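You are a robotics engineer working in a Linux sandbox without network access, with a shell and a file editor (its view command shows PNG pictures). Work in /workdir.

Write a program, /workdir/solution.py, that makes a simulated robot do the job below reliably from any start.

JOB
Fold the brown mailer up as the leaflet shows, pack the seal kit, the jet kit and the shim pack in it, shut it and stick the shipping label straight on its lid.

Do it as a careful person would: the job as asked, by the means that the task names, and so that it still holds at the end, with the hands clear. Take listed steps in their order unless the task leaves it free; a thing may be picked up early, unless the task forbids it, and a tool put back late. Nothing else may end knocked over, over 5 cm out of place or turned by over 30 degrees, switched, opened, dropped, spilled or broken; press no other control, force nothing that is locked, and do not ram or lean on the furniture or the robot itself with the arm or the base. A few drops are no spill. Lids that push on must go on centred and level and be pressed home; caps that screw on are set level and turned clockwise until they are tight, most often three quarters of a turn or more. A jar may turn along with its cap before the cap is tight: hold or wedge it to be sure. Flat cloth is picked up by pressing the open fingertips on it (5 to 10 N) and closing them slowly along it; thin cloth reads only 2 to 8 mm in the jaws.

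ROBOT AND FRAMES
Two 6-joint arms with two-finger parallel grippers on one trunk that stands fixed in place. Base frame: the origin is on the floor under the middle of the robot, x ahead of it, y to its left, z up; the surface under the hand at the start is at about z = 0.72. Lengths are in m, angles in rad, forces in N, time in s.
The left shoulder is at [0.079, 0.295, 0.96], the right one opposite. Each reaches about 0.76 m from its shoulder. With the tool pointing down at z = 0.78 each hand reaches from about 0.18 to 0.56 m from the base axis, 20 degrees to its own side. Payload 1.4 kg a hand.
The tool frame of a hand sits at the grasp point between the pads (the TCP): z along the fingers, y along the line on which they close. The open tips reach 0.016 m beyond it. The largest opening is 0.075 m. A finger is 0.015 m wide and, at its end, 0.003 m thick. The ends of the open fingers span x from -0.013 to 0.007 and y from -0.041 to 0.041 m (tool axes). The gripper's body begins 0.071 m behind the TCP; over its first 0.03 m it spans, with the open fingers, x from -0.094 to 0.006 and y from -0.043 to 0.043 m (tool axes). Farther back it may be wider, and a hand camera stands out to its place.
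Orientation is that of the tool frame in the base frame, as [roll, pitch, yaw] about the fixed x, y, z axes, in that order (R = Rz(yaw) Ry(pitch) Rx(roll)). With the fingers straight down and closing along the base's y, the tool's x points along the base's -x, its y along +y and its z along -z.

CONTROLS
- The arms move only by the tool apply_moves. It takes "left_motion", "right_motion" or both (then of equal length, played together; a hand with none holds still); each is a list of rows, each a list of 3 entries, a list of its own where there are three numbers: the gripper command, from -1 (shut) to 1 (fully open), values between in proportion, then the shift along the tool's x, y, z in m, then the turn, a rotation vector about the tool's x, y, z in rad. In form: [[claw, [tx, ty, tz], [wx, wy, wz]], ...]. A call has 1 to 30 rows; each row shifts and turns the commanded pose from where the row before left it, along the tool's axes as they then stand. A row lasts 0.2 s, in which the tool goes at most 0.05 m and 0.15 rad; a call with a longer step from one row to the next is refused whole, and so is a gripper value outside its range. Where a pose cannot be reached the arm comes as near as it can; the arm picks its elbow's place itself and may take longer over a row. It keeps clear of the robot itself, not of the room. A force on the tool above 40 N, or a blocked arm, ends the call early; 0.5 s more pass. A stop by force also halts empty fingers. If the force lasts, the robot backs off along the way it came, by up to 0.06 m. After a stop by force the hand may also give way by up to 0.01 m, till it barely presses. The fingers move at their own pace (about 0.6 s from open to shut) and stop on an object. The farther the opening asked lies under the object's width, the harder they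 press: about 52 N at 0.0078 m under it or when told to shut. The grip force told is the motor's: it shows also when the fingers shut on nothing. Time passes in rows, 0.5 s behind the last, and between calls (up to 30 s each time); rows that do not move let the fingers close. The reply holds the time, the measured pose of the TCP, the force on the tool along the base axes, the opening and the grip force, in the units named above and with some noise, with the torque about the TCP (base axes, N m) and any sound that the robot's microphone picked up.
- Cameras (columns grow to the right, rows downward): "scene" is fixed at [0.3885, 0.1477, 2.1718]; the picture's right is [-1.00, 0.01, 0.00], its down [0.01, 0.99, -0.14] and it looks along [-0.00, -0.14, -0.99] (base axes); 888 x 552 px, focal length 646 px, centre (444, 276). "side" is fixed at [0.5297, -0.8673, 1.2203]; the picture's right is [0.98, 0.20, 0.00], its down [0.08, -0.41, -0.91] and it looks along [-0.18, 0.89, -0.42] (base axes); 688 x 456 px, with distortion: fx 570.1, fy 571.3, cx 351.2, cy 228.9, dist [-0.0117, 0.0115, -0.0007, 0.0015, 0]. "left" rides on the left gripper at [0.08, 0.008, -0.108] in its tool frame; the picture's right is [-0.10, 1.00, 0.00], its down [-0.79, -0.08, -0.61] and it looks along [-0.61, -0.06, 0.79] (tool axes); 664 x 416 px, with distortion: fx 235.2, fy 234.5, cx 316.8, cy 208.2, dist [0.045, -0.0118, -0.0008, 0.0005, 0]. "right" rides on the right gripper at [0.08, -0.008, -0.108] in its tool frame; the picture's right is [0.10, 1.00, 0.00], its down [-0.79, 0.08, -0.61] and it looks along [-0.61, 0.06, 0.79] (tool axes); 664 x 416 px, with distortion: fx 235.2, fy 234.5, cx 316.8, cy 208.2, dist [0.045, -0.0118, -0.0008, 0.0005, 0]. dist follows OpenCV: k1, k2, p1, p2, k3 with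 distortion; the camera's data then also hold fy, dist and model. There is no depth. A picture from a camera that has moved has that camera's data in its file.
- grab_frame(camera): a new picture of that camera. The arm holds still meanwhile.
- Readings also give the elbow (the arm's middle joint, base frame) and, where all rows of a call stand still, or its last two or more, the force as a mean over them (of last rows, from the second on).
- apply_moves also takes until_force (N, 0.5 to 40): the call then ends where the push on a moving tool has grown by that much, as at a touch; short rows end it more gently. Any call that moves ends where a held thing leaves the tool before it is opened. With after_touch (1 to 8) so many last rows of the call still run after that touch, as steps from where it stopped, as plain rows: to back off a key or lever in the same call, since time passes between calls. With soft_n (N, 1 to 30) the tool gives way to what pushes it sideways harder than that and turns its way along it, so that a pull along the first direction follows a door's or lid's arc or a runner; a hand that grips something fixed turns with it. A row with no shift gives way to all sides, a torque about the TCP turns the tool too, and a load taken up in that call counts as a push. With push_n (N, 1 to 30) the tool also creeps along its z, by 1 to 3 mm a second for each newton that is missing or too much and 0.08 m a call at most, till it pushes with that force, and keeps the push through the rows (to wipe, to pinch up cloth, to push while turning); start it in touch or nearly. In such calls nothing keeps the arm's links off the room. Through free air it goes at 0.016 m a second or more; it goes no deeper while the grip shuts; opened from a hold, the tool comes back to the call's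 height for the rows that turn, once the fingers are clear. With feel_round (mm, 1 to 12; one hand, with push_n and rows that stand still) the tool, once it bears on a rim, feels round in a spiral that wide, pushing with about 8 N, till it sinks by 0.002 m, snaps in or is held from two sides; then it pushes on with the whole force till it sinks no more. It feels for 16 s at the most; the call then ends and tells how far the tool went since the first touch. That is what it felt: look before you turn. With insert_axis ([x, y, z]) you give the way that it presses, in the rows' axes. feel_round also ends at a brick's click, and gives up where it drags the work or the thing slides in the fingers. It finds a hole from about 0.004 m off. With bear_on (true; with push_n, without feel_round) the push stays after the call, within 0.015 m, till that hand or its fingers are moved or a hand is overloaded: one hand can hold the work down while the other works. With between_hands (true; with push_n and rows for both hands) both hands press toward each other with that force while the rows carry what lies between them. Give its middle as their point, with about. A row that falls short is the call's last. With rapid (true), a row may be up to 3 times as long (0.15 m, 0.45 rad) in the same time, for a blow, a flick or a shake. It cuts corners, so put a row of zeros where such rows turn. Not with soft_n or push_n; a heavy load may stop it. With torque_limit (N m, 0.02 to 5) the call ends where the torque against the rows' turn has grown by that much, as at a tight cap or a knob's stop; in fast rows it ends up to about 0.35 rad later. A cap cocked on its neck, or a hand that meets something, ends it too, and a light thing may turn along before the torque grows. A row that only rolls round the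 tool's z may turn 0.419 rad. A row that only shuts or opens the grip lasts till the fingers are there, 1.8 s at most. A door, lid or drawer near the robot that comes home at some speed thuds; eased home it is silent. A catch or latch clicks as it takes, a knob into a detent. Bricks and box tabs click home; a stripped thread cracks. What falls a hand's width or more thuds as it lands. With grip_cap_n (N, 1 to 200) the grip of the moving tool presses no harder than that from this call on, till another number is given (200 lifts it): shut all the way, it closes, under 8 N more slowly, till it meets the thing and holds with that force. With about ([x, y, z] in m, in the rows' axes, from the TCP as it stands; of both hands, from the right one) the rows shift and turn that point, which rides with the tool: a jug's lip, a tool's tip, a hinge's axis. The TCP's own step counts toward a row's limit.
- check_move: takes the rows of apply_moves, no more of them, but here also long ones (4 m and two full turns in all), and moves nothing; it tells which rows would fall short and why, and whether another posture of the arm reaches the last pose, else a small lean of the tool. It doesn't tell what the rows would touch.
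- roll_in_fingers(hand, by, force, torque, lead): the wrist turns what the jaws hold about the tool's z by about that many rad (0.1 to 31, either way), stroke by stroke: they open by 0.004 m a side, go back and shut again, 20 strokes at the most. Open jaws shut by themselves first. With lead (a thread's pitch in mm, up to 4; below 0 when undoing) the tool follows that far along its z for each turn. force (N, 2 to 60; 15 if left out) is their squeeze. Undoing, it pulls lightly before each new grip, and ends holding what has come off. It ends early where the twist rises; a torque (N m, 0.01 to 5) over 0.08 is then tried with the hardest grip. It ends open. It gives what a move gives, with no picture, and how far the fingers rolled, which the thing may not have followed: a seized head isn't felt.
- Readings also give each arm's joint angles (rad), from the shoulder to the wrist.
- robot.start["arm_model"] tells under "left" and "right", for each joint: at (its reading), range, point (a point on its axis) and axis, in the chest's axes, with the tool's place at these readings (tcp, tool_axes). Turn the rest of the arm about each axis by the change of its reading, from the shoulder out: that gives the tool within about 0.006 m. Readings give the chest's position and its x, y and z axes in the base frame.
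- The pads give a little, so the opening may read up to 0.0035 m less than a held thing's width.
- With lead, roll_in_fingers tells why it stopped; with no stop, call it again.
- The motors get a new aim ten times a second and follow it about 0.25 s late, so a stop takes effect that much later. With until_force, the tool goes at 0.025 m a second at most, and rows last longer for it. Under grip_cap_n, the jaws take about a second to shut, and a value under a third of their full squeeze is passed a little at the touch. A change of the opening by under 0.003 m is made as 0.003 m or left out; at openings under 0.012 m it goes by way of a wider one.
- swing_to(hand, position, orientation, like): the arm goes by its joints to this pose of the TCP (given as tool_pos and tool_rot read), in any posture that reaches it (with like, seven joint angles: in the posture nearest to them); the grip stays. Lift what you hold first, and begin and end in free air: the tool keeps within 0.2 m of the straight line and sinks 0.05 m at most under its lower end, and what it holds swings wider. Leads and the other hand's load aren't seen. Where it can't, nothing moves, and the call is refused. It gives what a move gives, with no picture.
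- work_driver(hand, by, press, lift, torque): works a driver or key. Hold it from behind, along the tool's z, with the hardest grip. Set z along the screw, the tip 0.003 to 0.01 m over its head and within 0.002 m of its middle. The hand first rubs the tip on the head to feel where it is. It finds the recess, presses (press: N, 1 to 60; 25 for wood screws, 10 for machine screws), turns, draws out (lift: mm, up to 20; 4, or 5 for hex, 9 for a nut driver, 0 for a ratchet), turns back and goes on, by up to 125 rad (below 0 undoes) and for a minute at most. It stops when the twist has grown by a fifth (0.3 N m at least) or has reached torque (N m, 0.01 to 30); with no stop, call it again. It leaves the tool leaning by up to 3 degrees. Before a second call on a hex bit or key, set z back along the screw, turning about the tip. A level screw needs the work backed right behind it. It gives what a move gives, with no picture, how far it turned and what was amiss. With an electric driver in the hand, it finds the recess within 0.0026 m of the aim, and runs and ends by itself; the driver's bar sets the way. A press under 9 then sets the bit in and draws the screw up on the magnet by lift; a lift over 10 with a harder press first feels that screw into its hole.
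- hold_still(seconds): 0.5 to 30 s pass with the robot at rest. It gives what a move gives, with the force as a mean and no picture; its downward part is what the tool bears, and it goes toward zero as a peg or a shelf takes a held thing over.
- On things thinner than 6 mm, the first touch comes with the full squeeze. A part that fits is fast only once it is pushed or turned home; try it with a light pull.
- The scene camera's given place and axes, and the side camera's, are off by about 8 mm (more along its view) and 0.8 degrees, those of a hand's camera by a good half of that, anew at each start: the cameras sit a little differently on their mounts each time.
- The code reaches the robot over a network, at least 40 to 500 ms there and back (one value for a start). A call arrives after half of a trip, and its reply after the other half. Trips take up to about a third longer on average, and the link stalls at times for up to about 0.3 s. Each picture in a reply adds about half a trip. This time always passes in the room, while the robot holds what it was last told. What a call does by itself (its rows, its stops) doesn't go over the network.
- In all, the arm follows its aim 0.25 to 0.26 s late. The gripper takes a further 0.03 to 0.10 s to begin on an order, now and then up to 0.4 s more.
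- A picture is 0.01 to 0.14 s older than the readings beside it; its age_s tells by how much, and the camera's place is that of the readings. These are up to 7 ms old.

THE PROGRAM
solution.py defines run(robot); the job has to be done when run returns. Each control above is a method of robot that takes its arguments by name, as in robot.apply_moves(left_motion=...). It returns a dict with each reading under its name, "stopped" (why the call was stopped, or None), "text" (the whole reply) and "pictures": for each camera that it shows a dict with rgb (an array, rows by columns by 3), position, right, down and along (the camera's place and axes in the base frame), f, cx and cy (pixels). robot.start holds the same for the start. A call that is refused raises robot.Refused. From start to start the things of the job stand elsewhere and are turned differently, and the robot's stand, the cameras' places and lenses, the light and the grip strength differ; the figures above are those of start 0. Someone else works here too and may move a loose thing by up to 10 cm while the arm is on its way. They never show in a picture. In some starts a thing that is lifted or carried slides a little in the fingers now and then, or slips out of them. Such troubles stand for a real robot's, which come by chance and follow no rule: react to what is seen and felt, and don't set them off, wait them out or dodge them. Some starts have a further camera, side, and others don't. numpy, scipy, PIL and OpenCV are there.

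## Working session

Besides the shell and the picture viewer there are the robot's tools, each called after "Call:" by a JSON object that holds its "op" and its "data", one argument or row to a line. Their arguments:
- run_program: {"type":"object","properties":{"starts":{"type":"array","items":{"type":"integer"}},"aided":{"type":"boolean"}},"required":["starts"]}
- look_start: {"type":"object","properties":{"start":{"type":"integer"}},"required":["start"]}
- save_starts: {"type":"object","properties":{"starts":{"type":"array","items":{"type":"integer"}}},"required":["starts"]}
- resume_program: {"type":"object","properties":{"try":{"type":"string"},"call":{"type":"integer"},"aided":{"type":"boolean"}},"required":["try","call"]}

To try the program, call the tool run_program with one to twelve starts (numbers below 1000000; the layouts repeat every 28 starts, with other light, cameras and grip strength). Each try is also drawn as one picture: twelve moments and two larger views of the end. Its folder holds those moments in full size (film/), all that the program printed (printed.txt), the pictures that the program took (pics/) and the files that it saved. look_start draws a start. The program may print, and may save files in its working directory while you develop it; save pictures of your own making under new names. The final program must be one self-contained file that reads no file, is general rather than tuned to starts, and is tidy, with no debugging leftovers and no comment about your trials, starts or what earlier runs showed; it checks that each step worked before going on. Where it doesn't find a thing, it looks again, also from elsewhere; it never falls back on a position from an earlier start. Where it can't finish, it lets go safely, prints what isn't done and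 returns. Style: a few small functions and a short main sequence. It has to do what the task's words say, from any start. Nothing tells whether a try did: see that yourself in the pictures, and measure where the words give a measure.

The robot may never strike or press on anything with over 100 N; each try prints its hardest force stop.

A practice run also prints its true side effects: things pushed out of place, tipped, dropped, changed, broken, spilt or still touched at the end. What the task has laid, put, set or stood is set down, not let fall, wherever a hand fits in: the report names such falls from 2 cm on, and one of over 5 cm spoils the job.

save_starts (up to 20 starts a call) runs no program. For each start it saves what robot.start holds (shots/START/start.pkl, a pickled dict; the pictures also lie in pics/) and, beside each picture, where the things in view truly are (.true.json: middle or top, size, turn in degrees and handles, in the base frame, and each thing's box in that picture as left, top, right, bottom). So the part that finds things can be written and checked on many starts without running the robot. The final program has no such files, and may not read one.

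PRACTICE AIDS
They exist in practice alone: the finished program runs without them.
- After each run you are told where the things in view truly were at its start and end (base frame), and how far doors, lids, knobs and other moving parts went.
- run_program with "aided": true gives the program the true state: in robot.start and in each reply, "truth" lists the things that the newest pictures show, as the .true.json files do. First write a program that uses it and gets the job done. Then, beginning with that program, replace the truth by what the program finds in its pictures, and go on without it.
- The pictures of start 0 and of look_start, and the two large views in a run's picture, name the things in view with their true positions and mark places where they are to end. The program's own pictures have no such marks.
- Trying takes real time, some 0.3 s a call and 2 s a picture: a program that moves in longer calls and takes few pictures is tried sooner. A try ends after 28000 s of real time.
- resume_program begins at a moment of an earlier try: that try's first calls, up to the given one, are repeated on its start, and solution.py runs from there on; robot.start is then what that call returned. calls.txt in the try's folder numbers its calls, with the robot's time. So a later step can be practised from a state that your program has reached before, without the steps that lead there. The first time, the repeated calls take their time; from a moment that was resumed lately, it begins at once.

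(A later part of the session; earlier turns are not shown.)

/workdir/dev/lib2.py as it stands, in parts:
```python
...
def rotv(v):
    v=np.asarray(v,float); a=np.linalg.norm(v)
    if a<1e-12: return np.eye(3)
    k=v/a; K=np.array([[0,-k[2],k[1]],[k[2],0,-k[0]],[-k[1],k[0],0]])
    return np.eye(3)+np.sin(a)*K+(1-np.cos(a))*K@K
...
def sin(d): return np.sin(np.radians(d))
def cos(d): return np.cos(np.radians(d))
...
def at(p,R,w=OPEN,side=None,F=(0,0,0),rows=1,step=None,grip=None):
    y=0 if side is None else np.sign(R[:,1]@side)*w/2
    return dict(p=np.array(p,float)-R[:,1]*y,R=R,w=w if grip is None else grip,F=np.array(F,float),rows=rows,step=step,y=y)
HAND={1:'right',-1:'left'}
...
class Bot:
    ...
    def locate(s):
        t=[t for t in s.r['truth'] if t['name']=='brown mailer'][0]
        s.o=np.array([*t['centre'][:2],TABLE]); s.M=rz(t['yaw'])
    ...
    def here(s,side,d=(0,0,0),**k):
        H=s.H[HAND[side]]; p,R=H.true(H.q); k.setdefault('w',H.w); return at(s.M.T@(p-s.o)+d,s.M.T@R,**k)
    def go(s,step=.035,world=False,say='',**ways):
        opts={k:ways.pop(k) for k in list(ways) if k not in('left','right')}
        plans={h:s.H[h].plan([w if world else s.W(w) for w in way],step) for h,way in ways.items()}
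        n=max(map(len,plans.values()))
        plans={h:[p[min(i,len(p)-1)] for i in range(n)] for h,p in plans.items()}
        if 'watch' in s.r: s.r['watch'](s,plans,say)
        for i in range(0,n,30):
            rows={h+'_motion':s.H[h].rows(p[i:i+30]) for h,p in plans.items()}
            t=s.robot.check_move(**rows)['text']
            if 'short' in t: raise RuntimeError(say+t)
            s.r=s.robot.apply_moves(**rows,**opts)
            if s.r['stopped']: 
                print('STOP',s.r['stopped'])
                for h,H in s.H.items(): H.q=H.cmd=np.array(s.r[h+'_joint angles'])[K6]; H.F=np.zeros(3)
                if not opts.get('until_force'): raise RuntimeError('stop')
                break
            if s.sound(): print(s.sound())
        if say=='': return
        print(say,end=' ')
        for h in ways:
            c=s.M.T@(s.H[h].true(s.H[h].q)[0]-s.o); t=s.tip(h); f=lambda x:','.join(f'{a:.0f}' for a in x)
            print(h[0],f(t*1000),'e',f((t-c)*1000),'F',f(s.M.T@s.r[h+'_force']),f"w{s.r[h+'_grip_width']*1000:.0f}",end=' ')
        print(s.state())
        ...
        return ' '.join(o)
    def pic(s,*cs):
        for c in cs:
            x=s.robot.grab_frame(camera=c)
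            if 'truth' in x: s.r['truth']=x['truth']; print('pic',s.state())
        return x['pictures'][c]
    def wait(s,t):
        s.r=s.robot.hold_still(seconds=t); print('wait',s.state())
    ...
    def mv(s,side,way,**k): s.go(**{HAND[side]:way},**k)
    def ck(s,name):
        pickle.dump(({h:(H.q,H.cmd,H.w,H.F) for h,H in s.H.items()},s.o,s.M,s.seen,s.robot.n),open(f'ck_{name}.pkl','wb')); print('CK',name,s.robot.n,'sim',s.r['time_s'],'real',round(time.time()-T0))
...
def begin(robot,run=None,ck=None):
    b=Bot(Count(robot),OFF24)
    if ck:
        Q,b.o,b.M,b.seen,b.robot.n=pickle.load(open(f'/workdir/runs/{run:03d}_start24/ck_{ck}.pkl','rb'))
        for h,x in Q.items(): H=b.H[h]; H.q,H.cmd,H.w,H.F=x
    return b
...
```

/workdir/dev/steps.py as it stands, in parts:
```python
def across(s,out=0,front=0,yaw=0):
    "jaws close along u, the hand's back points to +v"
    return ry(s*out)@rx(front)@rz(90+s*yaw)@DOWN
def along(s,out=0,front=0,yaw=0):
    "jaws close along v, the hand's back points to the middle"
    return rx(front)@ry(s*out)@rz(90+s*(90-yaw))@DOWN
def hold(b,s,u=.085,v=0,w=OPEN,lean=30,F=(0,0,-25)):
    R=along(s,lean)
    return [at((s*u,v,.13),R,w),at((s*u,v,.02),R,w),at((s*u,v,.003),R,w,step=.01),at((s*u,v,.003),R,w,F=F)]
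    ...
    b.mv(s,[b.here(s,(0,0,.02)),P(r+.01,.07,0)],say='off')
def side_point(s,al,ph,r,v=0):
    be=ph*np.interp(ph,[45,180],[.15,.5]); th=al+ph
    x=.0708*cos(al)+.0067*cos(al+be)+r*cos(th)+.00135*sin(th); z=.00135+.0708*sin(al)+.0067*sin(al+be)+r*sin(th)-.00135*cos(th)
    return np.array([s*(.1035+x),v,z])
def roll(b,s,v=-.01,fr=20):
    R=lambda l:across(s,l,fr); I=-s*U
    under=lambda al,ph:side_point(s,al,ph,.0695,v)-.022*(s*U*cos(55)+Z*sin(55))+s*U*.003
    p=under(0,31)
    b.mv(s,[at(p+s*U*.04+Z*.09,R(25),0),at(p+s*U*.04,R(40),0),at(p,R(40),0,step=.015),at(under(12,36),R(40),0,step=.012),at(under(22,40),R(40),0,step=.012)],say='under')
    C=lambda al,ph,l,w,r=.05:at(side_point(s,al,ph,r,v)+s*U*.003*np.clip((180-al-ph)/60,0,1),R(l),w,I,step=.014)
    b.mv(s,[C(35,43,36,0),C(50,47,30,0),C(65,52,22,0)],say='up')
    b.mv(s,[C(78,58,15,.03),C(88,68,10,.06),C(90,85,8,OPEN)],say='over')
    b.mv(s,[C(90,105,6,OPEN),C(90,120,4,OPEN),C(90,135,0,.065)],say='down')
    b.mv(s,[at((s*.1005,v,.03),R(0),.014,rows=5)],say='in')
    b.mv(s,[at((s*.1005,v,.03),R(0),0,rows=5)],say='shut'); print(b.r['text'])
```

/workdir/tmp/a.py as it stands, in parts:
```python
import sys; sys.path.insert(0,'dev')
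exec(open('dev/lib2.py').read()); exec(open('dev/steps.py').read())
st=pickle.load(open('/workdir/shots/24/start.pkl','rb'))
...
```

```bash
cd /workdir; for r in 013 016 017 018; do echo == $r; grep -v "^ \|Traceback" runs/${r}_start24/printed.txt | cut -c1-170 | tail -28; done
```

```text
== 013
pre l [-134   91   27] err [0.4 1.  3.9] F [0 0 1] M[-1  1  1],-99,0 
push l [-120   92   10] err [-21.3   1.7  -1.2] F [-5  1  1] M[-1  2  1],-99,0 
10 l [-120   92   12] err [-20.6   2.   -5. ] F [-3  1 -1] M[-1  2  1],-99,0 lbe=4 
20 l [-119   92   17] err [-20.5   2.1  -5.4] F [-2  5 -2] M[-1  2  1],-99,0 lbe=10 
30 l [-116   92   24] err [-19.9   1.6  -3.1] F [-5 -3  0] M[-1  2  1],-99,0 lbe=20 
40 l [-112   92   30] err [-19.6   2.   -1.7] F [-5 -5  1] M[-1  2  1],-99,0 lbe=28 
50 l [-93  92  37] err [-4.5  1.7  1.5] F [3 9 0] M[-1  2  1],-99,0 lbe=11 
60 l [-84  90  41] err [-0.4  0.   1.9] F [ -3 -12   1] M[-1  2  1],-99,0 lbe=11 
off l [-105   88   78] err [ 2.5 -2.  -3.5] F [-2 -7 -1] M[-1  2  1],-99,0 lbe=11 
wait M[-1  2  1],-99,0 lbe=11
wait M[-1  2  1],-99,0 lbe=11
== 016
hold r [82  4  4] err [-3.1  4.  26.4] F [  7 -10  20] M[-2  3  1],-99,0 
CK h 6 sim 9.4 real 22
pre l [-222    1   19] err [-0.   1.   2.2] F [ 0 -1  0] M[-3  4  2],-99,0 
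push l [-212    1    1] err [-32.    0.5  -1.7] F [-7 -1  1] M[-2  3  2],-98,0 
drag l [-141    1   61] err [-0.7  0.6  1.7] F [-2 -4  0] M[-2  3  2],-98,0 lwt=2 liw=-1 
off l [-228    1   38] err [0.5 1.2 1.3] F [ 1 -1  0] M[-2  3  2],-98,0 liw=-1 lwt=2 
CK a 14 sim 20.1 real 60
pre l [ -60 -101   15] err [0.3 0.5 1.8] F [3 0 1] M[-2  3  2],-98,0 lwt=2 
push l [-67 -80   1] err [ -6.9 -20.9   2.1] F [-2 -4  2] M[-7 15  1],-100,0 lwt=2 
drag l [-60 -23  58] err [ 0.3 -0.3  1.7] F [-3 -4  0] M[-9 16  2],-100,0 lwt=2 
off l [ -61 -110   34] err [-0.7 -1.3 -3. ] F [ 3  2 -1] M[-10  16   2],-100,0 lwt=2 
CK b 24 sim 34.6 real 113
== 017
push l [-210    1    6] err [-39.7   0.5  -2.8] F [-9 -2  3] M[0 1 2],-99,0 
10 l [-210    0   13] err [-40.6  -0.2 -11.3] F [-7  0  0] M[0 1 2],-99,0 liw=1 lwt=1 low=2 
20 l [-206    0   26] err [-40.5   0.1  -8.9] F [-8  0  0] M[0 1 1],-99,0 liw=9 lwt=9 
30 l [-201    1   37] err [-40.3   0.7  -6.3] F [-8  2  0] M[0 1 1],-99,0 liw=14 lwt=14 
40 l [-193    0   49] err [-38.    0.4  -2.2] F [-7  2  3] M[0 1 1],-99,0 liw=26 lwt=15 
50 l [-181    1   58] err [-34.2   0.9   1.2] F [-7  0  4] M[0 1 1],-99,0 liw=41 lwt=13 
60 l [-162    1   68] err [-24.    0.5   6.2] F [-3 -2  5] M[0 1 1],-99,0 liw=62 lwt=11 
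70 l [-144    1   72] err [-14.9   1.1   7.1] F [-2 -1  6] M[0 1 1],-99,0 liw=81 lwt=8 
80 l [-127    1   71] err [-7.7  0.9  4.6] F [-1  2  1] M[0 1 1],-99,0 liw=95 lwt=9 
off l [-234    0   58] err [-0.   0.5  1.4] F [0 0 0] M[0 1 1],-99,0 liw=47 lwt=1 
CK a 24 sim 20.9 real 69
== 018
wait M[-1  1  1],-99,0 liw=47 lwt=1
85 l [-190    2   47] err [-4.2  1.5 -2.3] F [-1  3  0] M[-1  1  1],-99,0 liw=75 lwt=6 low=3 
off l [-254    1   34] err [-0.2  1.2  0.5] F [ 0 -3  2] M[-1  1  1],-98,0 liw=47 lwt=1 
85 l [-190    0   47] err [-4.3  0.3 -2.6] F [-1  2  0] M[-1  1  1],-98,0 liw=75 lwt=6 low=3 
wait M[-1  2  1],-98,0 liw=75 lwt=6 low=3
off l [-255    0   34] err [-1.3  0.4  0. ] F [ 1 -5  1] M[-1  2  1],-98,0 liw=47 lwt=1 
110 l [-170    1   46] err [-6.2  1.2 -1.4] F [-3  1  1] M[-1  2  1],-98,0 liw=96 lwt=9 low=3 
off l [-255    0   35] err [-1.6 -0.1  0.7] F [ 2 -3  1] M[-1  2  1],-98,0 liw=49 lwt=1 
135 l [-153    2   38] err [-7.2  2.1  2.6] F [-3  0  2] M[-1  2  1],-98,0 liw=120 lwt=10 low=4 
off l [-256    0   34] err [-2.7  0.5  0.6] F [ 1 -5  1] M[-1  2  1],-98,0 liw=61 lwt=1 
135 l [-152    1   38] err [-6.5  0.8  3.1] F [-1  0  1] M[-2  2  1],-98,0 liw=121 lwt=9 low=4 
wait M[-2  2  1],-98,0 liw=122 lwt=9 low=4
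off l [-256    1   34] err [-2.1  0.9  0.5] F [ 1 -3  0] M[-2  2  1],-98,0 liw=72 lwt=1 
wait M[-2  2  1],-98,0 liw=72 lwt=1
CK b 50 sim 93.8 real 293
```

View /workdir/runs/026_start24/film.png

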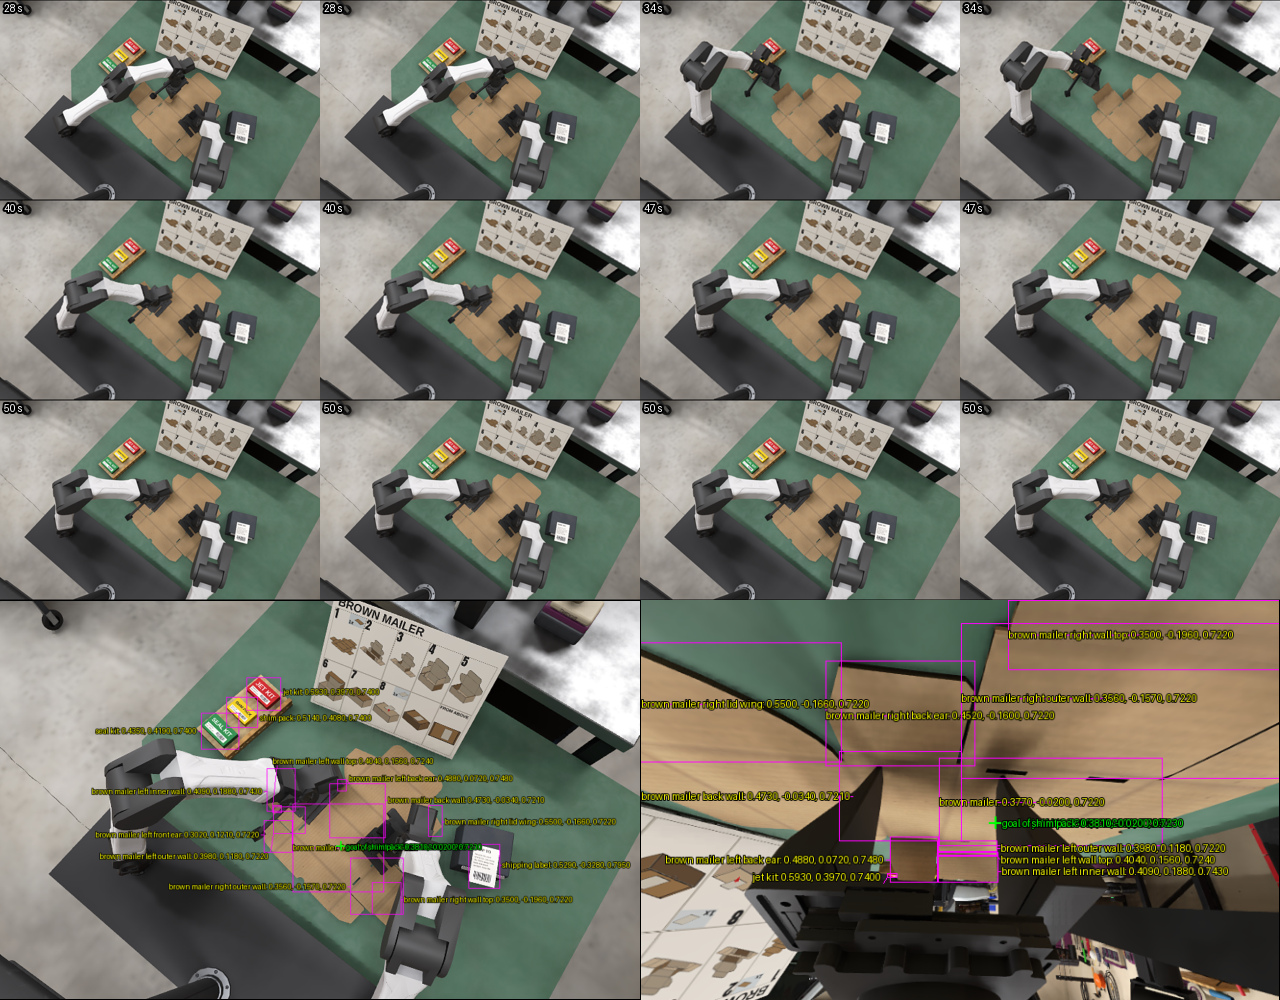

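```bash
cd /workdir; python3 - <<'E'
s=open('dev/steps.py').read()
s=s[:s.index('def roll(')]+'''def roll(b,s,v=-.01,fr=20):
    R=lambda l:across(s,l,fr); I=-s*U
    X=lambda x,z:np.array([s*(.1035+x),v,z])
    C=lambda al,ph,l,w,r=.038:at(side_point(s,al,ph,r,v)+s*U*.003*np.clip((180-al-ph)/60,0,1),R(l),w,I,step=.014)
    b.mv(s,[at(X(.16,.1),R(25),0),at(X(.155,.008),R(40),0),at(X(.12,.012),R(40),0,step=.015),at(X(.10,.028),R(40),0,step=.012)],say='under')
    for a in[(5,62,38,0),(15,58,36,0),(25,56,34,0),(35,55,30,0),(50,55,25,0),(65,58,20,0),(78,62,15,.03),(88,70,10,.06),(90,85,8,OPEN,.042),(90,105,6,OPEN,.045),(90,120,4,OPEN,.048),(90,135,0,.065,.05)]:
        b.mv(s,[C(*a)],say=str(a[:2]))
    b.mv(s,[at((s*.1005,v,.03),R(0),.014,rows=5)],say='in')
    b.mv(s,[at((s*.1005,v,.03),R(0),0,rows=5)],say='shut')
'''
open('dev/steps.py','w').write(s)
E
dev/mk <<'E'
def run(robot):
    b=begin(robot,19,'b')
    roll(b,-1); b.pic('left','side'); b.ck('c')
    b.mv(-1,[b.here(-1,w=.04,rows=4),b.here(-1,(0,0,.07),w=.04)],say='off'); b.wait(2); b.pic('side','scene')
E
```

```text
mock time 29 calls 16
```

Call:
{"op": "resume_program", "data": {
  "try": "019_start24",
  "call": 18,
  "aided": true
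}}

```text
start 24: the program ran to its end; ended at 59 s after 37 calls; force stops 0; side effects: post box is still touched; post box back is still touched; picture: runs/027_start24/film.png
truly, at the start (base frame, m): brown mailer middle [0.377, -0.019, 0.721], turned -99.0 degrees; seal kit middle [0.435, 0.419, 0.74], turned -98.0 degrees; brown mailer inside top [0.381, -0.02, 0.723], turned -99.0 degrees; jet kit middle [0.593, 0.397, 0.74], turned -98.0 degrees; shim pack middle [0.514, 0.408, 0.74], turned -98.0 degrees; shipping label middle [0.529, -0.328, 0.795], turned -68.0 degrees; label feeder middle [0.564, -0.314, 0.757], turned -68.0 degrees; brown mailer right inner wall middle [0.344, -0.233, 0.721], turned to 0.0 degrees (shut 90.0, open 0.0); brown mailer right wall top middle [0.35, -0.195, 0.721], turned to 0.0 degrees (shut 90.0, open 0.0); brown mailer right outer wall middle [0.356, -0.157, 0.721], turned to 0.0 degrees (shut 90.0, open 0.0); brown mailer right back ear middle [0.452, -0.16, 0.721], turned to 0.0 degrees (shut 90.0, open 0.0); brown mailer right lid wing middle [0.55, -0.166, 0.721], turned to 0.0 degrees (shut 90.0, open 0.0); brown mailer right front ear middle [0.263, -0.131, 0.721], turned to -0.0 degrees (shut 90.0, open 0.0); parts order board middle [0.512, 0.398, 0.734], turned 172.0 degrees; brown mailer left inner wall middle [0.41, 0.194, 0.721], turned to 0.0 degrees (shut 90.0, open 0.0)
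truly, at the end (base frame, m): brown mailer middle [0.377, -0.02, 0.722], turned -99.0 degrees; seal kit middle [0.435, 0.419, 0.74], turned -98.0 degrees; brown mailer inside top [0.381, -0.02, 0.723], turned -99.0 degrees; jet kit middle [0.593, 0.397, 0.74], turned -98.0 degrees; shim pack middle [0.514, 0.408, 0.74], turned -98.0 degrees; shipping label middle [0.529, -0.328, 0.795], turned -68.0 degrees; brown mailer left inner wall middle [0.395, 0.097, 0.8], turned to 90.1 degrees (shut 90.0, open 0.0); brown mailer right back ear middle [0.452, -0.16, 0.722], turned to 0.1 degrees (shut 90.0, open 0.0); brown mailer left wall top middle [0.399, 0.127, 0.781], turned to 10.8 degrees (shut 90.0, open 0.0); brown mailer right outer wall middle [0.356, -0.157, 0.722], turned to 0.0 degrees (shut 90.0, open 0.0); brown mailer left outer wall middle [0.396, 0.104, 0.75], turned to 52.3 degrees (shut 90.0, open 0.0); brown mailer back wall middle [0.473, -0.034, 0.721], turned to -0.0 degrees (shut 90.0, open 0.0); brown mailer right wall top middle [0.35, -0.196, 0.722], turned to -0.0 degrees (shut 90.0, open 0.0); brown mailer right lid wing middle [0.55, -0.166, 0.722], turned to 0.1 degrees (shut 90.0, open 0.0); brown mailer left back ear middle [0.488, 0.072, 0.748], turned to 74.6 degrees (shut 90.0, open 0.0); brown mailer left front ear middle [0.301, 0.121, 0.722], turned to -0.0 degrees (shut 90.0, open 0.0)
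truly, parts that move: brown mailer right inner wall turns from 90 (shut) to 0 (open) degrees: 0 at the start, 0 to 0 on the way, -0 at the end; brown mailer right wall top turns from 90 (shut) to 0 (open) degrees: 0 at the start, 0 to 0 on the way, -0 at the end; brown mailer right outer wall turns from 90 (shut) to 0 (open) degrees: 0 at the start, 0 to 0.1 on the way, 0 at the end; brown mailer right back ear turns from 90 (shut) to 0 (open) degrees: 0 at the start, 0 to 0.1 on the way, 0.1 at the end; brown mailer right lid wing turns from 90 (shut) to 0 (open) degrees: 0 at the start, 0 to 0.1 on the way, 0.1 at the end; brown mailer right front ear turns from 90 (shut) to 0 (open) degrees: -0 at the start, -0 to -0 on the way, -0 at the end; brown mailer left inner wall turns from 90 (shut) to 0 (open) degrees: 0 at the start, 0 to 154.6 on the way, 90.1 at the end; brown mailer back wall turns from 90 (shut) to 0 (open) degrees: -0 at the start, -0 to -0 on the way, -0 at the end
under l -206,-8,27 e -3,2,-1 F -3,2,-2 w0 M1,0,2/0/0 liw=46 lwt=8 low=2
(5, 62) l -202,-9,42 e -2,1,-2 F -3,2,-1 w0 M1,0,2/0/0 low=8
(15, 58) l -196,-10,54 e -3,0,-4 F 0,1,-2 w0 M1,0,2/0/0 low=13
(25, 56) l -189,-10,67 e -5,0,-6 F -3,-0,-2 w0 M1,0,2/0/0 low=20
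(35, 55) l -177,-9,80 e -6,1,-5 F -2,4,-3 w0 M1,0,2/0/0 liw=49 lwt=10 low=28
(50, 55) l -152,-9,95 e -5,1,-3 F -1,1,-2 w0 M1,0,2/0/0 liw=52 low=41
(65, 58) l -123,-8,103 e -4,2,-2 F -2,-3,-1 w0 M1,0,2/0/0 liw=56 lwt=12 low=56
(78, 62) l -108,-8,101 e -2,2,2 F -0,-1,0 w30 M1,0,2/0/0 low=73
(88, 70) l -101,-8,93 e -1,2,4 F -1,-3,2 w60 M1,0,2/0/0 liw=58 low=85
(90, 85) l -94,-8,83 e 2,2,4 F -0,-1,2 w75 M1,0,2/0/0 liw=62 low=93
(90, 105) l -86,-7,70 e 7,3,7 F -0,1,3 w75 M1,0,2/0/0 lwt=15 liw=73 low=98
(90, 120) l -88,-7,58 e 7,3,7 F -1,-4,3 w75 M1,0,2/0/0 liw=91 low=99
(90, 135) l -89,-6,48 e 6,4,6 F -1,-2,2 w65 M1,0,2/0/0 liw=110 low=97
in l -98,-4,38 e 3,6,8 F -1,-3,3 w13 M1,0,2/0/0 liw=154 low=90
shut l -100,-4,38 e 1,6,8 F -1,-2,4 w5 M1,0,1/0/0 lwt=25
pic M1,0,1/0/0
pic M1,0,1/0/0
CK c 50 sim 52.9 real 91
off l -102,-10,97 e -2,-0,-3 F -0,-0,-1 w40 M1,0,2/0/0 liw=91 lwt=11 low=52
wait M1,0,2/0/0
pic M1,0,2/0/0
pic M1,0,2/0/0
```

```bash
cd /workdir
python3 - <<'E'
s=open('dev/steps.py').read()
s=s[:s.index('def hold(')]+'''def hold(b,s,u=.09,v=.07,w=OPEN,lean=25,N=25,z=.10):
    R=along(s,lean); H=b.H[HAND[s]]
    b.mv(s,[b.here(s,rows=1),b.here(s,(0,0,.02))]*bool(H.F.any())+[at((s*u,v,z),R,w),at((s*u,v,.018),R,w),at((s*u,v,.003),R,w,step=.01),at((s*u,v,.003),R,w,F=(0,0,-N))],say='hold')
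def drag(b,s,hinge,out,r,Rf,N,say,z0=.10):
    hinge=np.array(hinge,float); out=np.array(out,float)
    P=lambda d,z,l,w=OPEN,**k:at(hinge+out*d+Z*z,Rf(l),w,out,**k)
    def arc(a,n):
        d=out*cos(a)+Z*sin(a); t=Z*cos(a)-out*sin(a)
        return P(r*cos(a),r*sin(a),10-a/9,F=-n*d+1.5*t)
    way=[P(r+.009,z0,10),P(r+.009,.012,10),P(r+.009,-.001,10,F=-3*Z,step=.008),P(r,-.001,10,F=-3*Z-N*out,rows=4),P(r,0,10,F=-N*out)]
    b.mv(s,way,say=say+' push')
    b.mv(s,[arc(a,N*np.interp(a,[30,78],[1,.3])) for a in np.arange(6,79,6)],say=say)
    return P
def flatten(b,s,P,r,lean=10,hold=2):
    q=r-.022; A=lambda a,l,**k:P(q*cos(a)+.00135*sin(a),.00135+q*sin(a)-.00135*cos(a),l,.036,**k)
    b.mv(s,[P(r*cos(78),r*sin(78)-.022,3,.036,rows=4)],say='down')
    b.mv(s,[A(a,lean*min(1,(a-70)/60)) for a in(90,110,130,150,165)]+[A(178,lean,F=-7*Z,rows=2),A(178,lean,F=-7*Z,rows=hold)],say='flat')
    b.mv(s,[A(165,lean,rows=2),A(140,lean),P(-q*.6,.10,lean,.036)],say='off')
def inner(b,s):
    P=drag(b,s,(s*.181,0,0),s*U,.0695,lambda l:across(s,l),9,'inner')
    b.mv(s,[P(.022,.08,0),P(.03,.10,0)],say='off')
def back_ear(b,s):
    flatten(b,s,drag(b,s,(s*.1,.09,0),s*U,.058,lambda l:across(s,l),7,'ear'),.058)
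def front(b,s,u):
    flatten(b,s,drag(b,s,(u,-.0615,0),-V,.071,lambda l:along(s,8,l if l>10 else l*.6),9.5,'front',.06),.071,25)
def front_ear(b,s,r=.044,z=.011):
    def A(a,yaw,lean,z=z,gap=.005,**k):
        d=s*U*cos(a)+V*sin(a); n=s*U*sin(a)-V*cos(a)
        R=rotv(np.cross(Z,n)*np.radians(lean))@across(s,0,0,-yaw)
        return at(np.array([s*.1,-.0615,z])+d*r+n*gap,R,0,**k)
    b.mv(s,[A(0,62,18,.10,.022),A(0,62,18,z,.018),A(0,62,18),A(25,55,18),A(50,40,18),A(75,18,18),A(100,0,18)],step=.02,say='fear')
    b.mv(s,[A(125,-15,16),A(150,-20,12),A(165,-20,10),A(178,-20,8,F=-2*V,rows=2),A(178,-20,8,F=-2*V,rows=2)],step=.02,say='flat')
    b.mv(s,[A(160,-20,8,rows=2),A(140,-20,8),A(140,-20,8,.10)],say='off')
'''+s[s.index('def side_point('):]
open('dev/steps.py','w').write(s)
E
dev/mk <<'E'
def run(robot):
    b=begin(robot)
    hold(b,1,.025,.078)
    front(b,-1,-.035); b.ck('a')
    hold(b,1,z=.02)
    front_ear(b,-1); b.ck('b')
    back_ear(b,-1); inner(b,-1); b.pic('side'); b.ck('c')
E
```

```text
front push arm-arm (11, 22, 2, 5) of 24
front arm-arm (-1, 12, 9, 12) of 13
down arm-arm (-2, 0, 9, 12) of 4
flat arm-arm (3, 0, 9, 12) of 11
off arm-arm (16, 1, 9, 12) of 5
mock time 60 calls 19
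```

```bash
cd /workdir; sed -i 's/along(s,8,l if l>10 else l\*.6),9.5/along(s,OUT,l if l>10 else l*.6),9.5/' dev/steps.py; for c in "8 .025 25 -.035" "15 .025 30 -.035" "8 .035 30 -.04" "15 .035 30 -.04" "4 .04 32 -.04"; do set -- $c; echo "== $c"; dev/mk <<E
OUT=$1
def run(robot):
    b=begin(robot)
    hold(b,1,$2,.078,lean=$3)
    front(b,-1,$4); b.ck('a')
E
done
```

```text
== 8 .025 25 -.035
front push arm-arm (11, 22, 2, 5) of 24
front arm-arm (-1, 12, 9, 12) of 13
down arm-arm (-2, 0, 9, 12) of 4
flat arm-arm (3, 0, 9, 12) of 11
off arm-arm (16, 1, 9, 12) of 5
mock time 20 calls 6
== 15 .025 30 -.035

mock time 20 calls 6
== 8 .035 30 -.04

mock time 20 calls 6
== 15 .035 30 -.04

mock time 20 calls 6
== 4 .04 32 -.04
front arm-arm (19, 11, 9, 12) of 13
down arm-arm (18, 0, 9, 12) of 4
mock time 20 calls 6
```

```bash
cd /workdir; sed -i 's/along(s,OUT,/along(s,8,/' dev/steps.py; dev/mk <<'E'
def run(robot):
    b=begin(robot)
    hold(b,1,.03,.078,lean=30)
    front(b,-1,-.035); b.ck('a')
    hold(b,1,z=.02)
    front_ear(b,-1); b.ck('b')
    back_ear(b,-1); inner(b,-1); b.pic('side'); b.ck('c')
E
```

```text
front arm-arm (16, 12, 9, 12) of 13
down arm-arm (15, 0, 9, 12) of 4
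flat arm-arm (18, 0, 9, 12) of 11
mock time 60 calls 19
```

Call:
{"op": "run_program", "data": {
  "starts": [24],
  "aided": true
}}

```text
start 24: the program ran to its end; ended at 60 s after 39 calls; force stops 0; side effects: post box is still touched; post box back is still touched; picture: runs/028_start24/film.png
truly, at the start (base frame, m): brown mailer middle [0.377, -0.019, 0.721], turned -99.0 degrees; seal kit middle [0.435, 0.419, 0.74], turned -98.0 degrees; brown mailer inside top [0.381, -0.02, 0.723], turned -99.0 degrees; jet kit middle [0.593, 0.397, 0.74], turned -98.0 degrees; shim pack middle [0.514, 0.408, 0.74], turned -98.0 degrees; shipping label middle [0.529, -0.328, 0.795], turned -68.0 degrees; label feeder middle [0.564, -0.314, 0.757], turned -68.0 degrees; brown mailer right inner wall middle [0.344, -0.233, 0.721], turned to 0.0 degrees (shut 90.0, open 0.0); brown mailer right wall top middle [0.35, -0.195, 0.721], turned to 0.0 degrees (shut 90.0, open 0.0); brown mailer right outer wall middle [0.356, -0.157, 0.721], turned to 0.0 degrees (shut 90.0, open 0.0); brown mailer right back ear middle [0.452, -0.16, 0.721], turned to 0.0 degrees (shut 90.0, open 0.0); brown mailer right lid wing middle [0.55, -0.166, 0.721], turned to 0.0 degrees (shut 90.0, open 0.0); brown mailer right front ear middle [0.263, -0.131, 0.721], turned to -0.0 degrees (shut 90.0, open 0.0); parts order board middle [0.512, 0.398, 0.734], turned 172.0 degrees; brown mailer left inner wall middle [0.41, 0.194, 0.721], turned to 0.0 degrees (shut 90.0, open 0.0)
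truly, at the end (base frame, m): brown mailer middle [0.382, -0.02, 0.722], turned -101.0 degrees; seal kit middle [0.435, 0.419, 0.74], turned -98.0 degrees; brown mailer inside top [0.386, -0.02, 0.723], turned -101.0 degrees; jet kit middle [0.593, 0.397, 0.74], turned -98.0 degrees; shim pack middle [0.514, 0.408, 0.74], turned -98.0 degrees; shipping label middle [0.529, -0.328, 0.795], turned -68.0 degrees; brown mailer right back ear middle [0.452, -0.163, 0.722], turned to 0.1 degrees (shut 90.0, open 0.0); brown mailer right outer wall middle [0.356, -0.156, 0.722], turned to 0.2 degrees (shut 90.0, open 0.0); brown mailer back wall middle [0.477, -0.038, 0.721], turned to -0.0 degrees (shut 90.0, open 0.0); brown mailer left inner wall middle [0.421, 0.188, 0.74], turned to 28.6 degrees (shut 90.0, open 0.0); brown mailer right wall top middle [0.349, -0.195, 0.722], turned to -0.0 degrees (shut 90.0, open 0.0); brown mailer left wall top middle [0.415, 0.155, 0.722], turned to 1.8 degrees (shut 90.0, open 0.0); brown mailer left outer wall middle [0.407, 0.117, 0.722], turned to 0.1 degrees (shut 90.0, open 0.0); brown mailer right lid wing middle [0.55, -0.172, 0.722], turned to 0.1 degrees (shut 90.0, open 0.0); brown mailer right inner wall middle [0.342, -0.232, 0.722], turned to -0.0 degrees (shut 90.0, open 0.0); brown mailer left front ear middle [0.311, 0.123, 0.722], turned to -0.0 degrees (shut 90.0, open 0.0)
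truly, parts that move: brown mailer right inner wall turns from 90 (shut) to 0 (open) degrees: 0 at the start, 0 to 0 on the way, -0 at the end; brown mailer right wall top turns from 90 (shut) to 0 (open) degrees: 0 at the start, 0 to 0 on the way, -0 at the end; brown mailer right outer wall turns from 90 (shut) to 0 (open) degrees: 0 at the start, 0 to 0.2 on the way, 0.2 at the end; brown mailer right back ear turns from 90 (shut) to 0 (open) degrees: 0 at the start, 0 to 0.1 on the way, 0.1 at the end; brown mailer right lid wing turns from 90 (shut) to 0 (open) degrees: 0 at the start, 0 to 0.1 on the way, 0.1 at the end; brown mailer right front ear turns from 90 (shut) to 0 (open) degrees: -0 at the start, -0 to -0 on the way, -0 at the end; brown mailer left inner wall turns from 90 (shut) to 0 (open) degrees: 0 at the start, 0 to 63 on the way, 28.6 at the end; brown mailer back wall turns from 90 (shut) to 0 (open) degrees: -0 at the start, -0 to -0 on the way, -0 at the end
hold r 39,71,-4 e 9,-7,-7 F -1,1,23 w75 M0,0,1/0/0
front push l -38,-88,9 e -3,7,5 F -4,-9,1 w75 M1,3,1/-1/0 F=2
front l -33,-27,68 e 2,12,-2 F -3,-6,1 w75 M-1,5,1/-2/0 F=0
down l -37,-59,46 e -2,-0,-2 F 1,2,-0 w36 M-1,5,1/-2/0
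flat l -38,-8,10 e -3,-12,-2 F -1,-3,10 w36 M-1,5,1/-2/0
off l -36,-17,104 e -1,-1,-3 F 1,-0,-2 w36 M-1,5,1/-2/0
CK a 12 sim 20.6 real 61
hold r 94,61,-3 e 4,-9,-6 F -1,-1,21 w75 M-1,6,2/-2/0
fear l -97,-17,11 e -0,0,0 F -1,-4,1 w0 M-1,6,2/-2/0
flat l -61,-71,9 e -5,-16,-2 F 1,1,-0 w0 M-1,6,2/-2/0
off l -71,-30,96 e -1,-1,-4 F -1,-2,-2 w0 M-1,6,2/-2/0
CK b 22 sim 37.9 real 112
ear push l -114,90,6 e 7,0,-1 F -9,-8,1 w75 M-1,6,2/-2/0
ear l -64,91,52 e 10,1,-5 F -2,-4,1 w75 M-1,6,2/-2/0 lbe=32
down l -94,87,31 e -0,-3,-5 F -2,-8,0 w36 M-1,6,2/-2/0
flat l -51,89,3 e -4,-1,-4 F 1,4,6 w36 M-1,6,1/-2/0
off l -59,92,106 e 2,2,2 F -2,-6,-0 w36 M-1,6,2/-2/0
inner push l -209,-1,6 e 4,-1,-1 F -9,-5,1 w75 M0,5,2/-2/0
inner l -157,-2,66 e 1,-2,-3 F 0,4,-0 w75 M0,5,2/-2/0 liw=63 lwt=16
off l -174,-1,96 e -1,-1,-4 F -1,-3,-2 w75 M0,5,2/-2/0 liw=29 lwt=2
pic M0,5,2/-2/0
CK c 39 sim 59.8 real 186
```

```bash
cd /workdir
python3 - <<'E'
s=open('dev/steps.py').read()
a=s.index('def drag('); e=s.index('def front_ear(')
s=s[:a]+'''def lift(b,s,hinge,out,r,Rf,top=38,press=22,cap=12,z0=.10,say=''):
    hinge=np.array(hinge,float); out=np.array(out,float); back=max(r+.008-OPEN,-.009)
    P=lambda d,z,l,**k:at(hinge+out*d+Z*z,Rf(l),OPEN,out,**k)
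    d=back+OPEN; way=[P(d,z0,6),P(d,.012,6),P(d,-.001,6,F=-3*Z,step=.008)]
    if r>.065: back=r-OPEN; way+=[P(r,-.001,6,F=-2*Z-6*out,rows=3),P(r,-.001,6,F=-2*Z-6*out)]
    w=r-back; Q=lambda w,l,**k:at(hinge+out*back+Z*.0027,Rf(l),w,-out,**k)
    C=lambda w,**k:dict(Q(w,2,**k),y=Q(w,2)['y']*.3)
    b.mv(s,way+[C(OPEN,F=-1.1*press*Z-2*out*(r>.065),rows=2)],say=say+' press')
    b.mv(s,[C(w,F=-1.1*press*Z,grip=0,rows=5)],say='shut',grip_cap_n=cap)
    b.mv(s,[Q(w,-4,F=-press*Z,grip=0),Q(w,-top,F=-press*Z*.8,grip=0),Q(w,-top,F=-press*Z*.8,grip=0,rows=2)],say='turn',grip_cap_n=cap)
    b.mv(s,[Q(w,-top,F=-8*Z,grip=OPEN,rows=2),Q(w,-top,grip=OPEN),b.here(s,(0,0,.015),w=OPEN),P(r+.012,.06,5)],say='off',grip_cap_n=200)
def flatten(b,s,hinge,out,r,Rf,lean=10,hold=2):
    hinge=np.array(hinge,float); out=np.array(out,float); q=r-.024
    P=lambda d,z,l,w=OPEN,**k:at(hinge+out*d+Z*z,Rf(l),w,out,**k)
    A=lambda a,l,w=.038,**k:P(q*cos(a)+.00135*sin(a),.00135+q*sin(a)-.00135*cos(a),l,w,**k)
    b.mv(s,[P(r+.008,.03,25),P(r+.006,.005,30),P(r-.018,.006,30,step=.012),P(r*cos(40)-.017,r*sin(40)-.02,30,step=.012),A(60,25,.05,step=.012),A(80,15,step=.015)],say='shovel')
    b.mv(s,[A(a,lean) for a in(100,120,140,160)]+[A(178,lean,F=-8*Z,rows=2),A(178,lean,F=-8*Z,rows=hold)],say='flat')
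    b.mv(s,[A(165,lean,rows=2),A(140,lean),P(-q*.6,.10,lean,.038)],say='off')
def inner(b,s): lift(b,s,(s*.181,0,0),s*U,.0695,lambda l:across(s,l),50,say='inner')
def back_ear(b,s):
    lift(b,s,(s*.1,.09,0),s*U,.058,lambda l:across(s,l),42,16,8,say='ear')
    flatten(b,s,(s*.1,.09,0),s*U,.058,lambda l:across(s,l,max(0,l-5)*.8))
def front(b,s,u):
    lift(b,s,(u,-.0615,0),-V,.071,lambda l:along(s,max(0,-l)*.45,l),38,z0=.06,say='front')
    flatten(b,s,(u,-.0615,0),-V,.071,lambda l:along(s,8,l),20)
def back_wall(b,s):
    def A(a,f,w=0,N=0,**k):
        d=V*cos(a+43)+Z*sin(a+43); return at(np.array([s*.099,.0615,.00135])+.058*d,across(s,0,f),w,F=-N*d,**k)
    b.mv(s,[dict(A(0,0,.04),p=A(0,0)['p']+.06*Z),A(0,0,.04),A(0,0,0,rows=4)],say='pinch',grip_cap_n=200)
    b.mv(s,[A(0,0,N=4),A(15,15,N=5),A(30,30,N=6),A(42,42,N=6)],say='raise')
    b.mv(s,[A(42,42,N=6,rows=2),A(57,42,N=6,step=.008),A(72,42,N=6,step=.008),A(87,42,N=6,step=.008)],say='pivot',grip_cap_n=9)
    b.mv(s,[A(87,42,N=8,rows=3)],say='firm',grip_cap_n=200)
'''+s[e:]
s=s[:s.index('def roll(')]+'''def roll(b,s,v=-.01,fr=25):
    R=lambda l:across(s,l,fr); I=-s*U
    X=lambda x,z:np.array([s*(.1035+x),v,z])
    C=lambda al,ph,l,w,r=.038:at(side_point(s,al,ph,r,v)+s*U*.003*np.clip((180-al-ph)/60,0,1),R(l),w,I,step=.014)
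    b.mv(s,[at(X(.16,.1),R(25),0),at(X(.155,.008),R(42),0),at(X(.12,.009),R(42),0,step=.015),at(X(.10,.028),R(40),0,step=.012)],say='under')
    for g in[[(5,62,38,0),(15,58,36,0),(25,56,34,0)],[(35,55,30,0),(50,55,25,0)],[(65,58,20,0),(78,62,15,.03)],[(88,70,10,.06),(90,85,8,OPEN,.042)],[(90,105,6,OPEN,.045),(90,120,4,OPEN,.048),(90,135,0,.065,.05)]]:
        b.mv(s,[C(*a) for a in g],say=str(g[-1][:2]))
    b.mv(s,[at((s*.1005,v,.03),R(0),.02,rows=5)],say='in')
    b.mv(s,[at((s*.1005,v,.03),R(0),0,rows=5)],say='shut')
def need(b,n,lo,hi=999):
    if 'watch' in b.r: return
    if not any(t['name']=='brown mailer '+n for t in b.r['truth']): b.pic('scene','side')
    a=[t['now'] for t in b.r['truth'] if t['name']=='brown mailer '+n]
    if a and not lo<=a[0]<=hi: raise RuntimeError(f'{n} {a}')
'''
open('dev/steps.py','w').write(s)
s=open('dev/lib2.py').read()
s=s.replace('''        if say=='': return
''','''        if say=='': return
        t=[t for t in s.r.get('truth',[]) if t['name']=='brown mailer']
''')
s=s.replace('''    def pic(s,*cs):''','''    def track(s):
        if not any(t['name']=='brown mailer' for t in s.r['truth']): s.pic('scene')
        s.locate()
    def pic(s,*cs):''')
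open('dev/lib2.py','w').write(s)
E
dev/mk <<'E'
def run(robot):
    b=begin(robot)
    hold(b,1,.08,.07)
    front(b,-1,-.04); need(b,'front wall',70); b.track(); b.ck('a')
    front_ear(b,-1); b.track(); b.ck('b')
    back_ear(b,-1); inner(b,-1); b.pic('side'); b.track(); b.ck('c')
E
```

```text
['ear press l -494,-24', 'shut l -494,-248,236', '']
['run:220', 'back_ear:177', 'lift:166', 'mv:133', 'go:87', 'plan:58'] RuntimeError('left cannot reach [0.4849 0.087  0.7317] 0.006437975904406128 [0.5412 1.5855 0.1151 1.5059 1.8254 0.302 ]')
shovel slab (17, 3, 5) of 13
mock time 44 calls 14
```

```bash
cd /workdir; python3 - <<'E'
s=open('dev/steps.py').read()
s=s.replace("lambda l:across(s,l),42,16,8,say='ear')","lambda l:across(s,l,max(0,-l)*.4),40,16,8,say='ear')")
s=s.replace("lambda l:along(s,8,l),20)","lambda l:along(s,8+max(0,l-15),l*.9),20)")
open('dev/steps.py','w').write(s)
E
dev/mk <<'E'
def run(robot):
    b=begin(robot)
    hold(b,1,.08,.07)
    front(b,-1,-.04); need(b,'front wall',70); b.track(); b.ck('a')
    front_ear(b,-1); b.track(); b.ck('b')
    back_ear(b,-1); inner(b,-1); b.pic('side'); b.track(); b.ck('c')
E
```

```text
shovel slab (20, 4, 8) of 14
turn arm-arm (-2, 6, 9, 8) of 9
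off arm-arm (-5, 1, 9, 8) of 11
mock time 71 calls 23
```

```bash
cd /workdir; sed -i 's/along(s,8+max(0,l-15),l\*.9),20)/along(s,8+max(0,l-15)*.7,l*.8),20)/; s/across(s,l),50,say=.inner.)/across(s,l),42,say="inner")/' dev/steps.py; dev/mk <<'E'
def run(robot):
    b=begin(robot)
    hold(b,1,.088,.07,lean=27)
    front(b,-1,-.04); need(b,'front wall',70); b.track(); b.ck('a')
    front_ear(b,-1); b.track(); b.ck('b')
    back_ear(b,-1); inner(b,-1); b.pic('side'); b.track(); b.ck('c')
E
```

```text
shovel slab (26, 3, 5) of 13
turn arm-arm (11, 6, 9, 8) of 9
off arm-arm (8, 1, 9, 8) of 11
mock time 71 calls 23
```

Call:
{"op": "run_program", "data": {
  "starts": [24],
  "aided": true
}}

```text
start 24: the program crashed; ended at 26 s after 16 calls; force stops 1, the hardest at 40 N; side effects: post box back is still touched; picture: runs/029_start24/film.png
truly, at the start (base frame, m): brown mailer middle [0.377, -0.019, 0.721], turned -99.0 degrees; seal kit middle [0.435, 0.419, 0.74], turned -98.0 degrees; brown mailer inside top [0.381, -0.02, 0.723], turned -99.0 degrees; jet kit middle [0.593, 0.397, 0.74], turned -98.0 degrees; shim pack middle [0.514, 0.408, 0.74], turned -98.0 degrees; shipping label middle [0.529, -0.328, 0.795], turned -68.0 degrees; label feeder middle [0.564, -0.314, 0.757], turned -68.0 degrees; brown mailer right inner wall middle [0.344, -0.233, 0.721], turned to 0.0 degrees (shut 90.0, open 0.0); brown mailer right wall top middle [0.35, -0.195, 0.721], turned to 0.0 degrees (shut 90.0, open 0.0); brown mailer right outer wall middle [0.356, -0.157, 0.721], turned to 0.0 degrees (shut 90.0, open 0.0); brown mailer right back ear middle [0.452, -0.16, 0.721], turned to 0.0 degrees (shut 90.0, open 0.0); brown mailer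 right lid wing middle [0.55, -0.166, 0.721], turned to 0.0 degrees (shut 90.0, open 0.0); brown mailer right front ear middle [0.263, -0.131, 0.721], turned to -0.0 degrees (shut 90.0, open 0.0); parts order board middle [0.512, 0.398, 0.734], turned 172.0 degrees; brown mailer left inner wall middle [0.41, 0.194, 0.721], turned to 0.0 degrees (shut 90.0, open 0.0)
truly, at the end (base frame, m): brown mailer middle [0.386, -0.016, 0.722], turned -103.0 degrees; seal kit middle [0.435, 0.419, 0.74], turned -98.0 degrees; brown mailer inside top [0.39, -0.017, 0.723], turned -103.0 degrees; jet kit middle [0.593, 0.397, 0.74], turned -98.0 degrees; shim pack middle [0.514, 0.408, 0.74], turned -98.0 degrees; shipping label middle [0.529, -0.328, 0.795], turned -68.0 degrees; brown mailer right back ear middle [0.452, -0.161, 0.722], turned to 1.3 degrees (shut 90.0, open 0.0); brown mailer right outer wall middle [0.356, -0.152, 0.722], turned to 0.4 degrees (shut 90.0, open 0.0); brown mailer back wall middle [0.481, -0.037, 0.721], turned to -0.0 degrees (shut 90.0, open 0.0); brown mailer front wall middle [0.3, 0.003, 0.745], turned to 41.1 degrees (shut 90.0, open 0.0); brown mailer right wall top middle [0.347, -0.19, 0.722], turned to 0.1 degrees (shut 90.0, open 0.0); brown mailer left front ear middle [0.328, 0.127, 0.744], turned to 0.0 degrees (shut 90.0, open 0.0); brown mailer right lid wing middle [0.548, -0.174, 0.722], turned to 1.3 degrees (shut 90.0, open 0.0); brown mailer left outer wall middle [0.416, 0.12, 0.722], turned to 0.2 degrees (shut 90.0, open 0.0); brown mailer right inner wall middle [0.339, -0.227, 0.722], turned to 0.0 degrees (shut 90.0, open 0.0); brown mailer lid middle [0.574, -0.058, 0.722], turned to 0.0 degrees (shut 90.0, open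 0.0)
truly, parts that move: brown mailer right inner wall turns from 90 (shut) to 0 (open) degrees: 0 at the start, 0 to 0 on the way, 0 at the end; brown mailer right wall top turns from 90 (shut) to 0 (open) degrees: 0 at the start, 0 to 0.1 on the way, 0.1 at the end; brown mailer right outer wall turns from 90 (shut) to 0 (open) degrees: 0 at the start, 0 to 0.4 on the way, 0.4 at the end; brown mailer right back ear turns from 90 (shut) to 0 (open) degrees: 0 at the start, 0 to 1.3 on the way, 1.3 at the end; brown mailer right lid wing turns from 90 (shut) to 0 (open) degrees: 0 at the start, 0 to 1.3 on the way, 1.3 at the end; brown mailer right front ear turns from 90 (shut) to 0 (open) degrees: -0 at the start, -0 to -0 on the way, 0 at the end; brown mailer left inner wall turns from 90 (shut) to 0 (open) degrees: 0 at the start, 0 to 0 on the way, 0 at the end; brown mailer back wall turns from 90 (shut) to 0 (open) degrees: -0 at the start, -0 to 0.3 on the way, -0 at the end
hold r 95,63,-3 e 7,-7,-6 F -0,1,22 w75 M0,0,2/0/0
front press l -38,-98,-0 e 2,-3,-2 F 0,-1,22 w75 M0,0,1/0/0
shut l -37,-98,-1 e 3,-3,-2 F -1,-0,23 w74 M0,0,1/0/0
turn l -42,-89,23 e -2,-2,-3 F 3,1,17 w67 M-0,1,1/0/0 F=40
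off l -41,-107,61 e -1,0,-2 F 2,2,0 w75 M-0,1,2/0/0 F=15
shovel l -51,-83,40 e -11,-31,-11 F -5,-8,-0 w38 M-1,3,2/-1/0 F=49
flat l -48,-41,2 e -8,-45,-8 F -2,-7,14 w38 M-2,4,2/-1/0 F=79
STOP stopped in row 5 (right hand): the force on the tool passed its limit at 40 N (the readings are from after the stop); the commanded pose is now the measured one
Traceback (most recent call last):
  File "solution.py", line 218, in run
    front(b,-1,-.04); need(b,'front wall',70); b.track(); b.ck('a')
    ~~~~~^^^^^^^^^^^
  File "solution.py", line 181, in front
    flatten(b,s,(u,-.0615,0),-V,.071,lambda l:along(s,8+max(0,l-15)*.7,l*.8),20)
    ~~~~~~~^^^^^^^^^^^^^^^^^^^^^^^^^^^^^^^^^^^^^^^^^^^^^^^^^^^^^^^^^^^^^^^^^^^^^
  File "solution.py", line 174, in flatten
    b.mv(s,[A(165,lean,rows=2),A(140,lean),P(-q*.6,.10,lean,.038)],say='off')
    ~~~~^^^^^^^^^^^^^^^^^^^^^^^^^^^^^^^^^^^^^^^^^^^^^^^^^^^^^^^^^^^^^^^^^^^^^
  File "solution.py", line 133, in mv
    def mv(s,side,way,**k): s.go(**{HAND[side]:way},**k)
                            ~~~~^^^^^^^^^^^^^^^^^^^^^^^^
  File "solution.py", line 99, in go
    if not opts.get('until_force'): raise RuntimeError('stop')
                                    ^^^^^^^^^^^^^^^^^^^^^^^^^^
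RuntimeError: stop
```

```bash
cd /workdir
python3 - <<'E'
s=open('dev/steps.py').read()
a=s.index('def flatten('); e=s.index('def inner(')
s=s[:a]+'''def flatten(b,s,hinge,out,r,Rf,N,lean=10,hold=2):
    hinge=np.array(hinge,float); out=np.array(out,float); q=r-.022
    P=lambda d,z,l,w=OPEN,**k:at(hinge+out*d+Z*z,Rf(l),w,out,**k)
    T=lambda a:N*(Z*cos(a)-out*sin(a))
    A=lambda a,l,w=.038,k=1,**o:P(q*cos(a)+.00135*sin(a),.00135+q*sin(a)-.00135*cos(a),l,w,F=k*T(a),**o)
    b.mv(s,[P(r+.008,.03,25),P(r+.006,.005,30),P(r-.016,.006,30,step=.012,F=.5*T(60)),P(r*cos(40)-.013,r*sin(40)-.018,30,step=.012,F=.8*T(50)),A(60,25,.05,step=.012),A(85,15,step=.015,rows=2)],say='shovel')
    b.mv(s,[A(a,lean) for a in(100,115,130)],say='flat')
    b.mv(s,[A(a,lean) for a in(145,160)]+[A(178,lean,k=1.8,rows=2),A(178,lean,k=1.8,rows=hold)],say='flat')
    b.mv(s,[A(165,lean,k=.5,rows=2),A(140,lean,k=.3),P(-q*.6,.10,lean,.038)],say='off')
'''+s[e:]
s=s.replace("max(0,l-5)*.8))","max(0,l-5)*.8),3.2)").replace("l*.8),20)","l*.8),6.5,20)")
s=s.replace("lean=25,N=25","lean=27,N=20").replace("u=.09,v=.07","u=.088,v=.07").replace("press=22","press=19")
open('dev/steps.py','w').write(s)
E
dev/mk <<'E'
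def run(robot):
    b=begin(robot)
    hold(b,1)
    front(b,-1,-.04); need(b,'front wall',70); b.track(); b.ck('a')
    front_ear(b,-1); b.track(); b.ck('b')
    back_ear(b,-1); b.ck('c'); inner(b,-1); b.pic('side'); b.track(); b.ck('d')
E
```

```text
shovel slab (26, 3, 5) of 12
turn arm-arm (11, 6, 9, 8) of 9
off arm-arm (3, 2, 9, 8) of 11
mock time 72 calls 25
```

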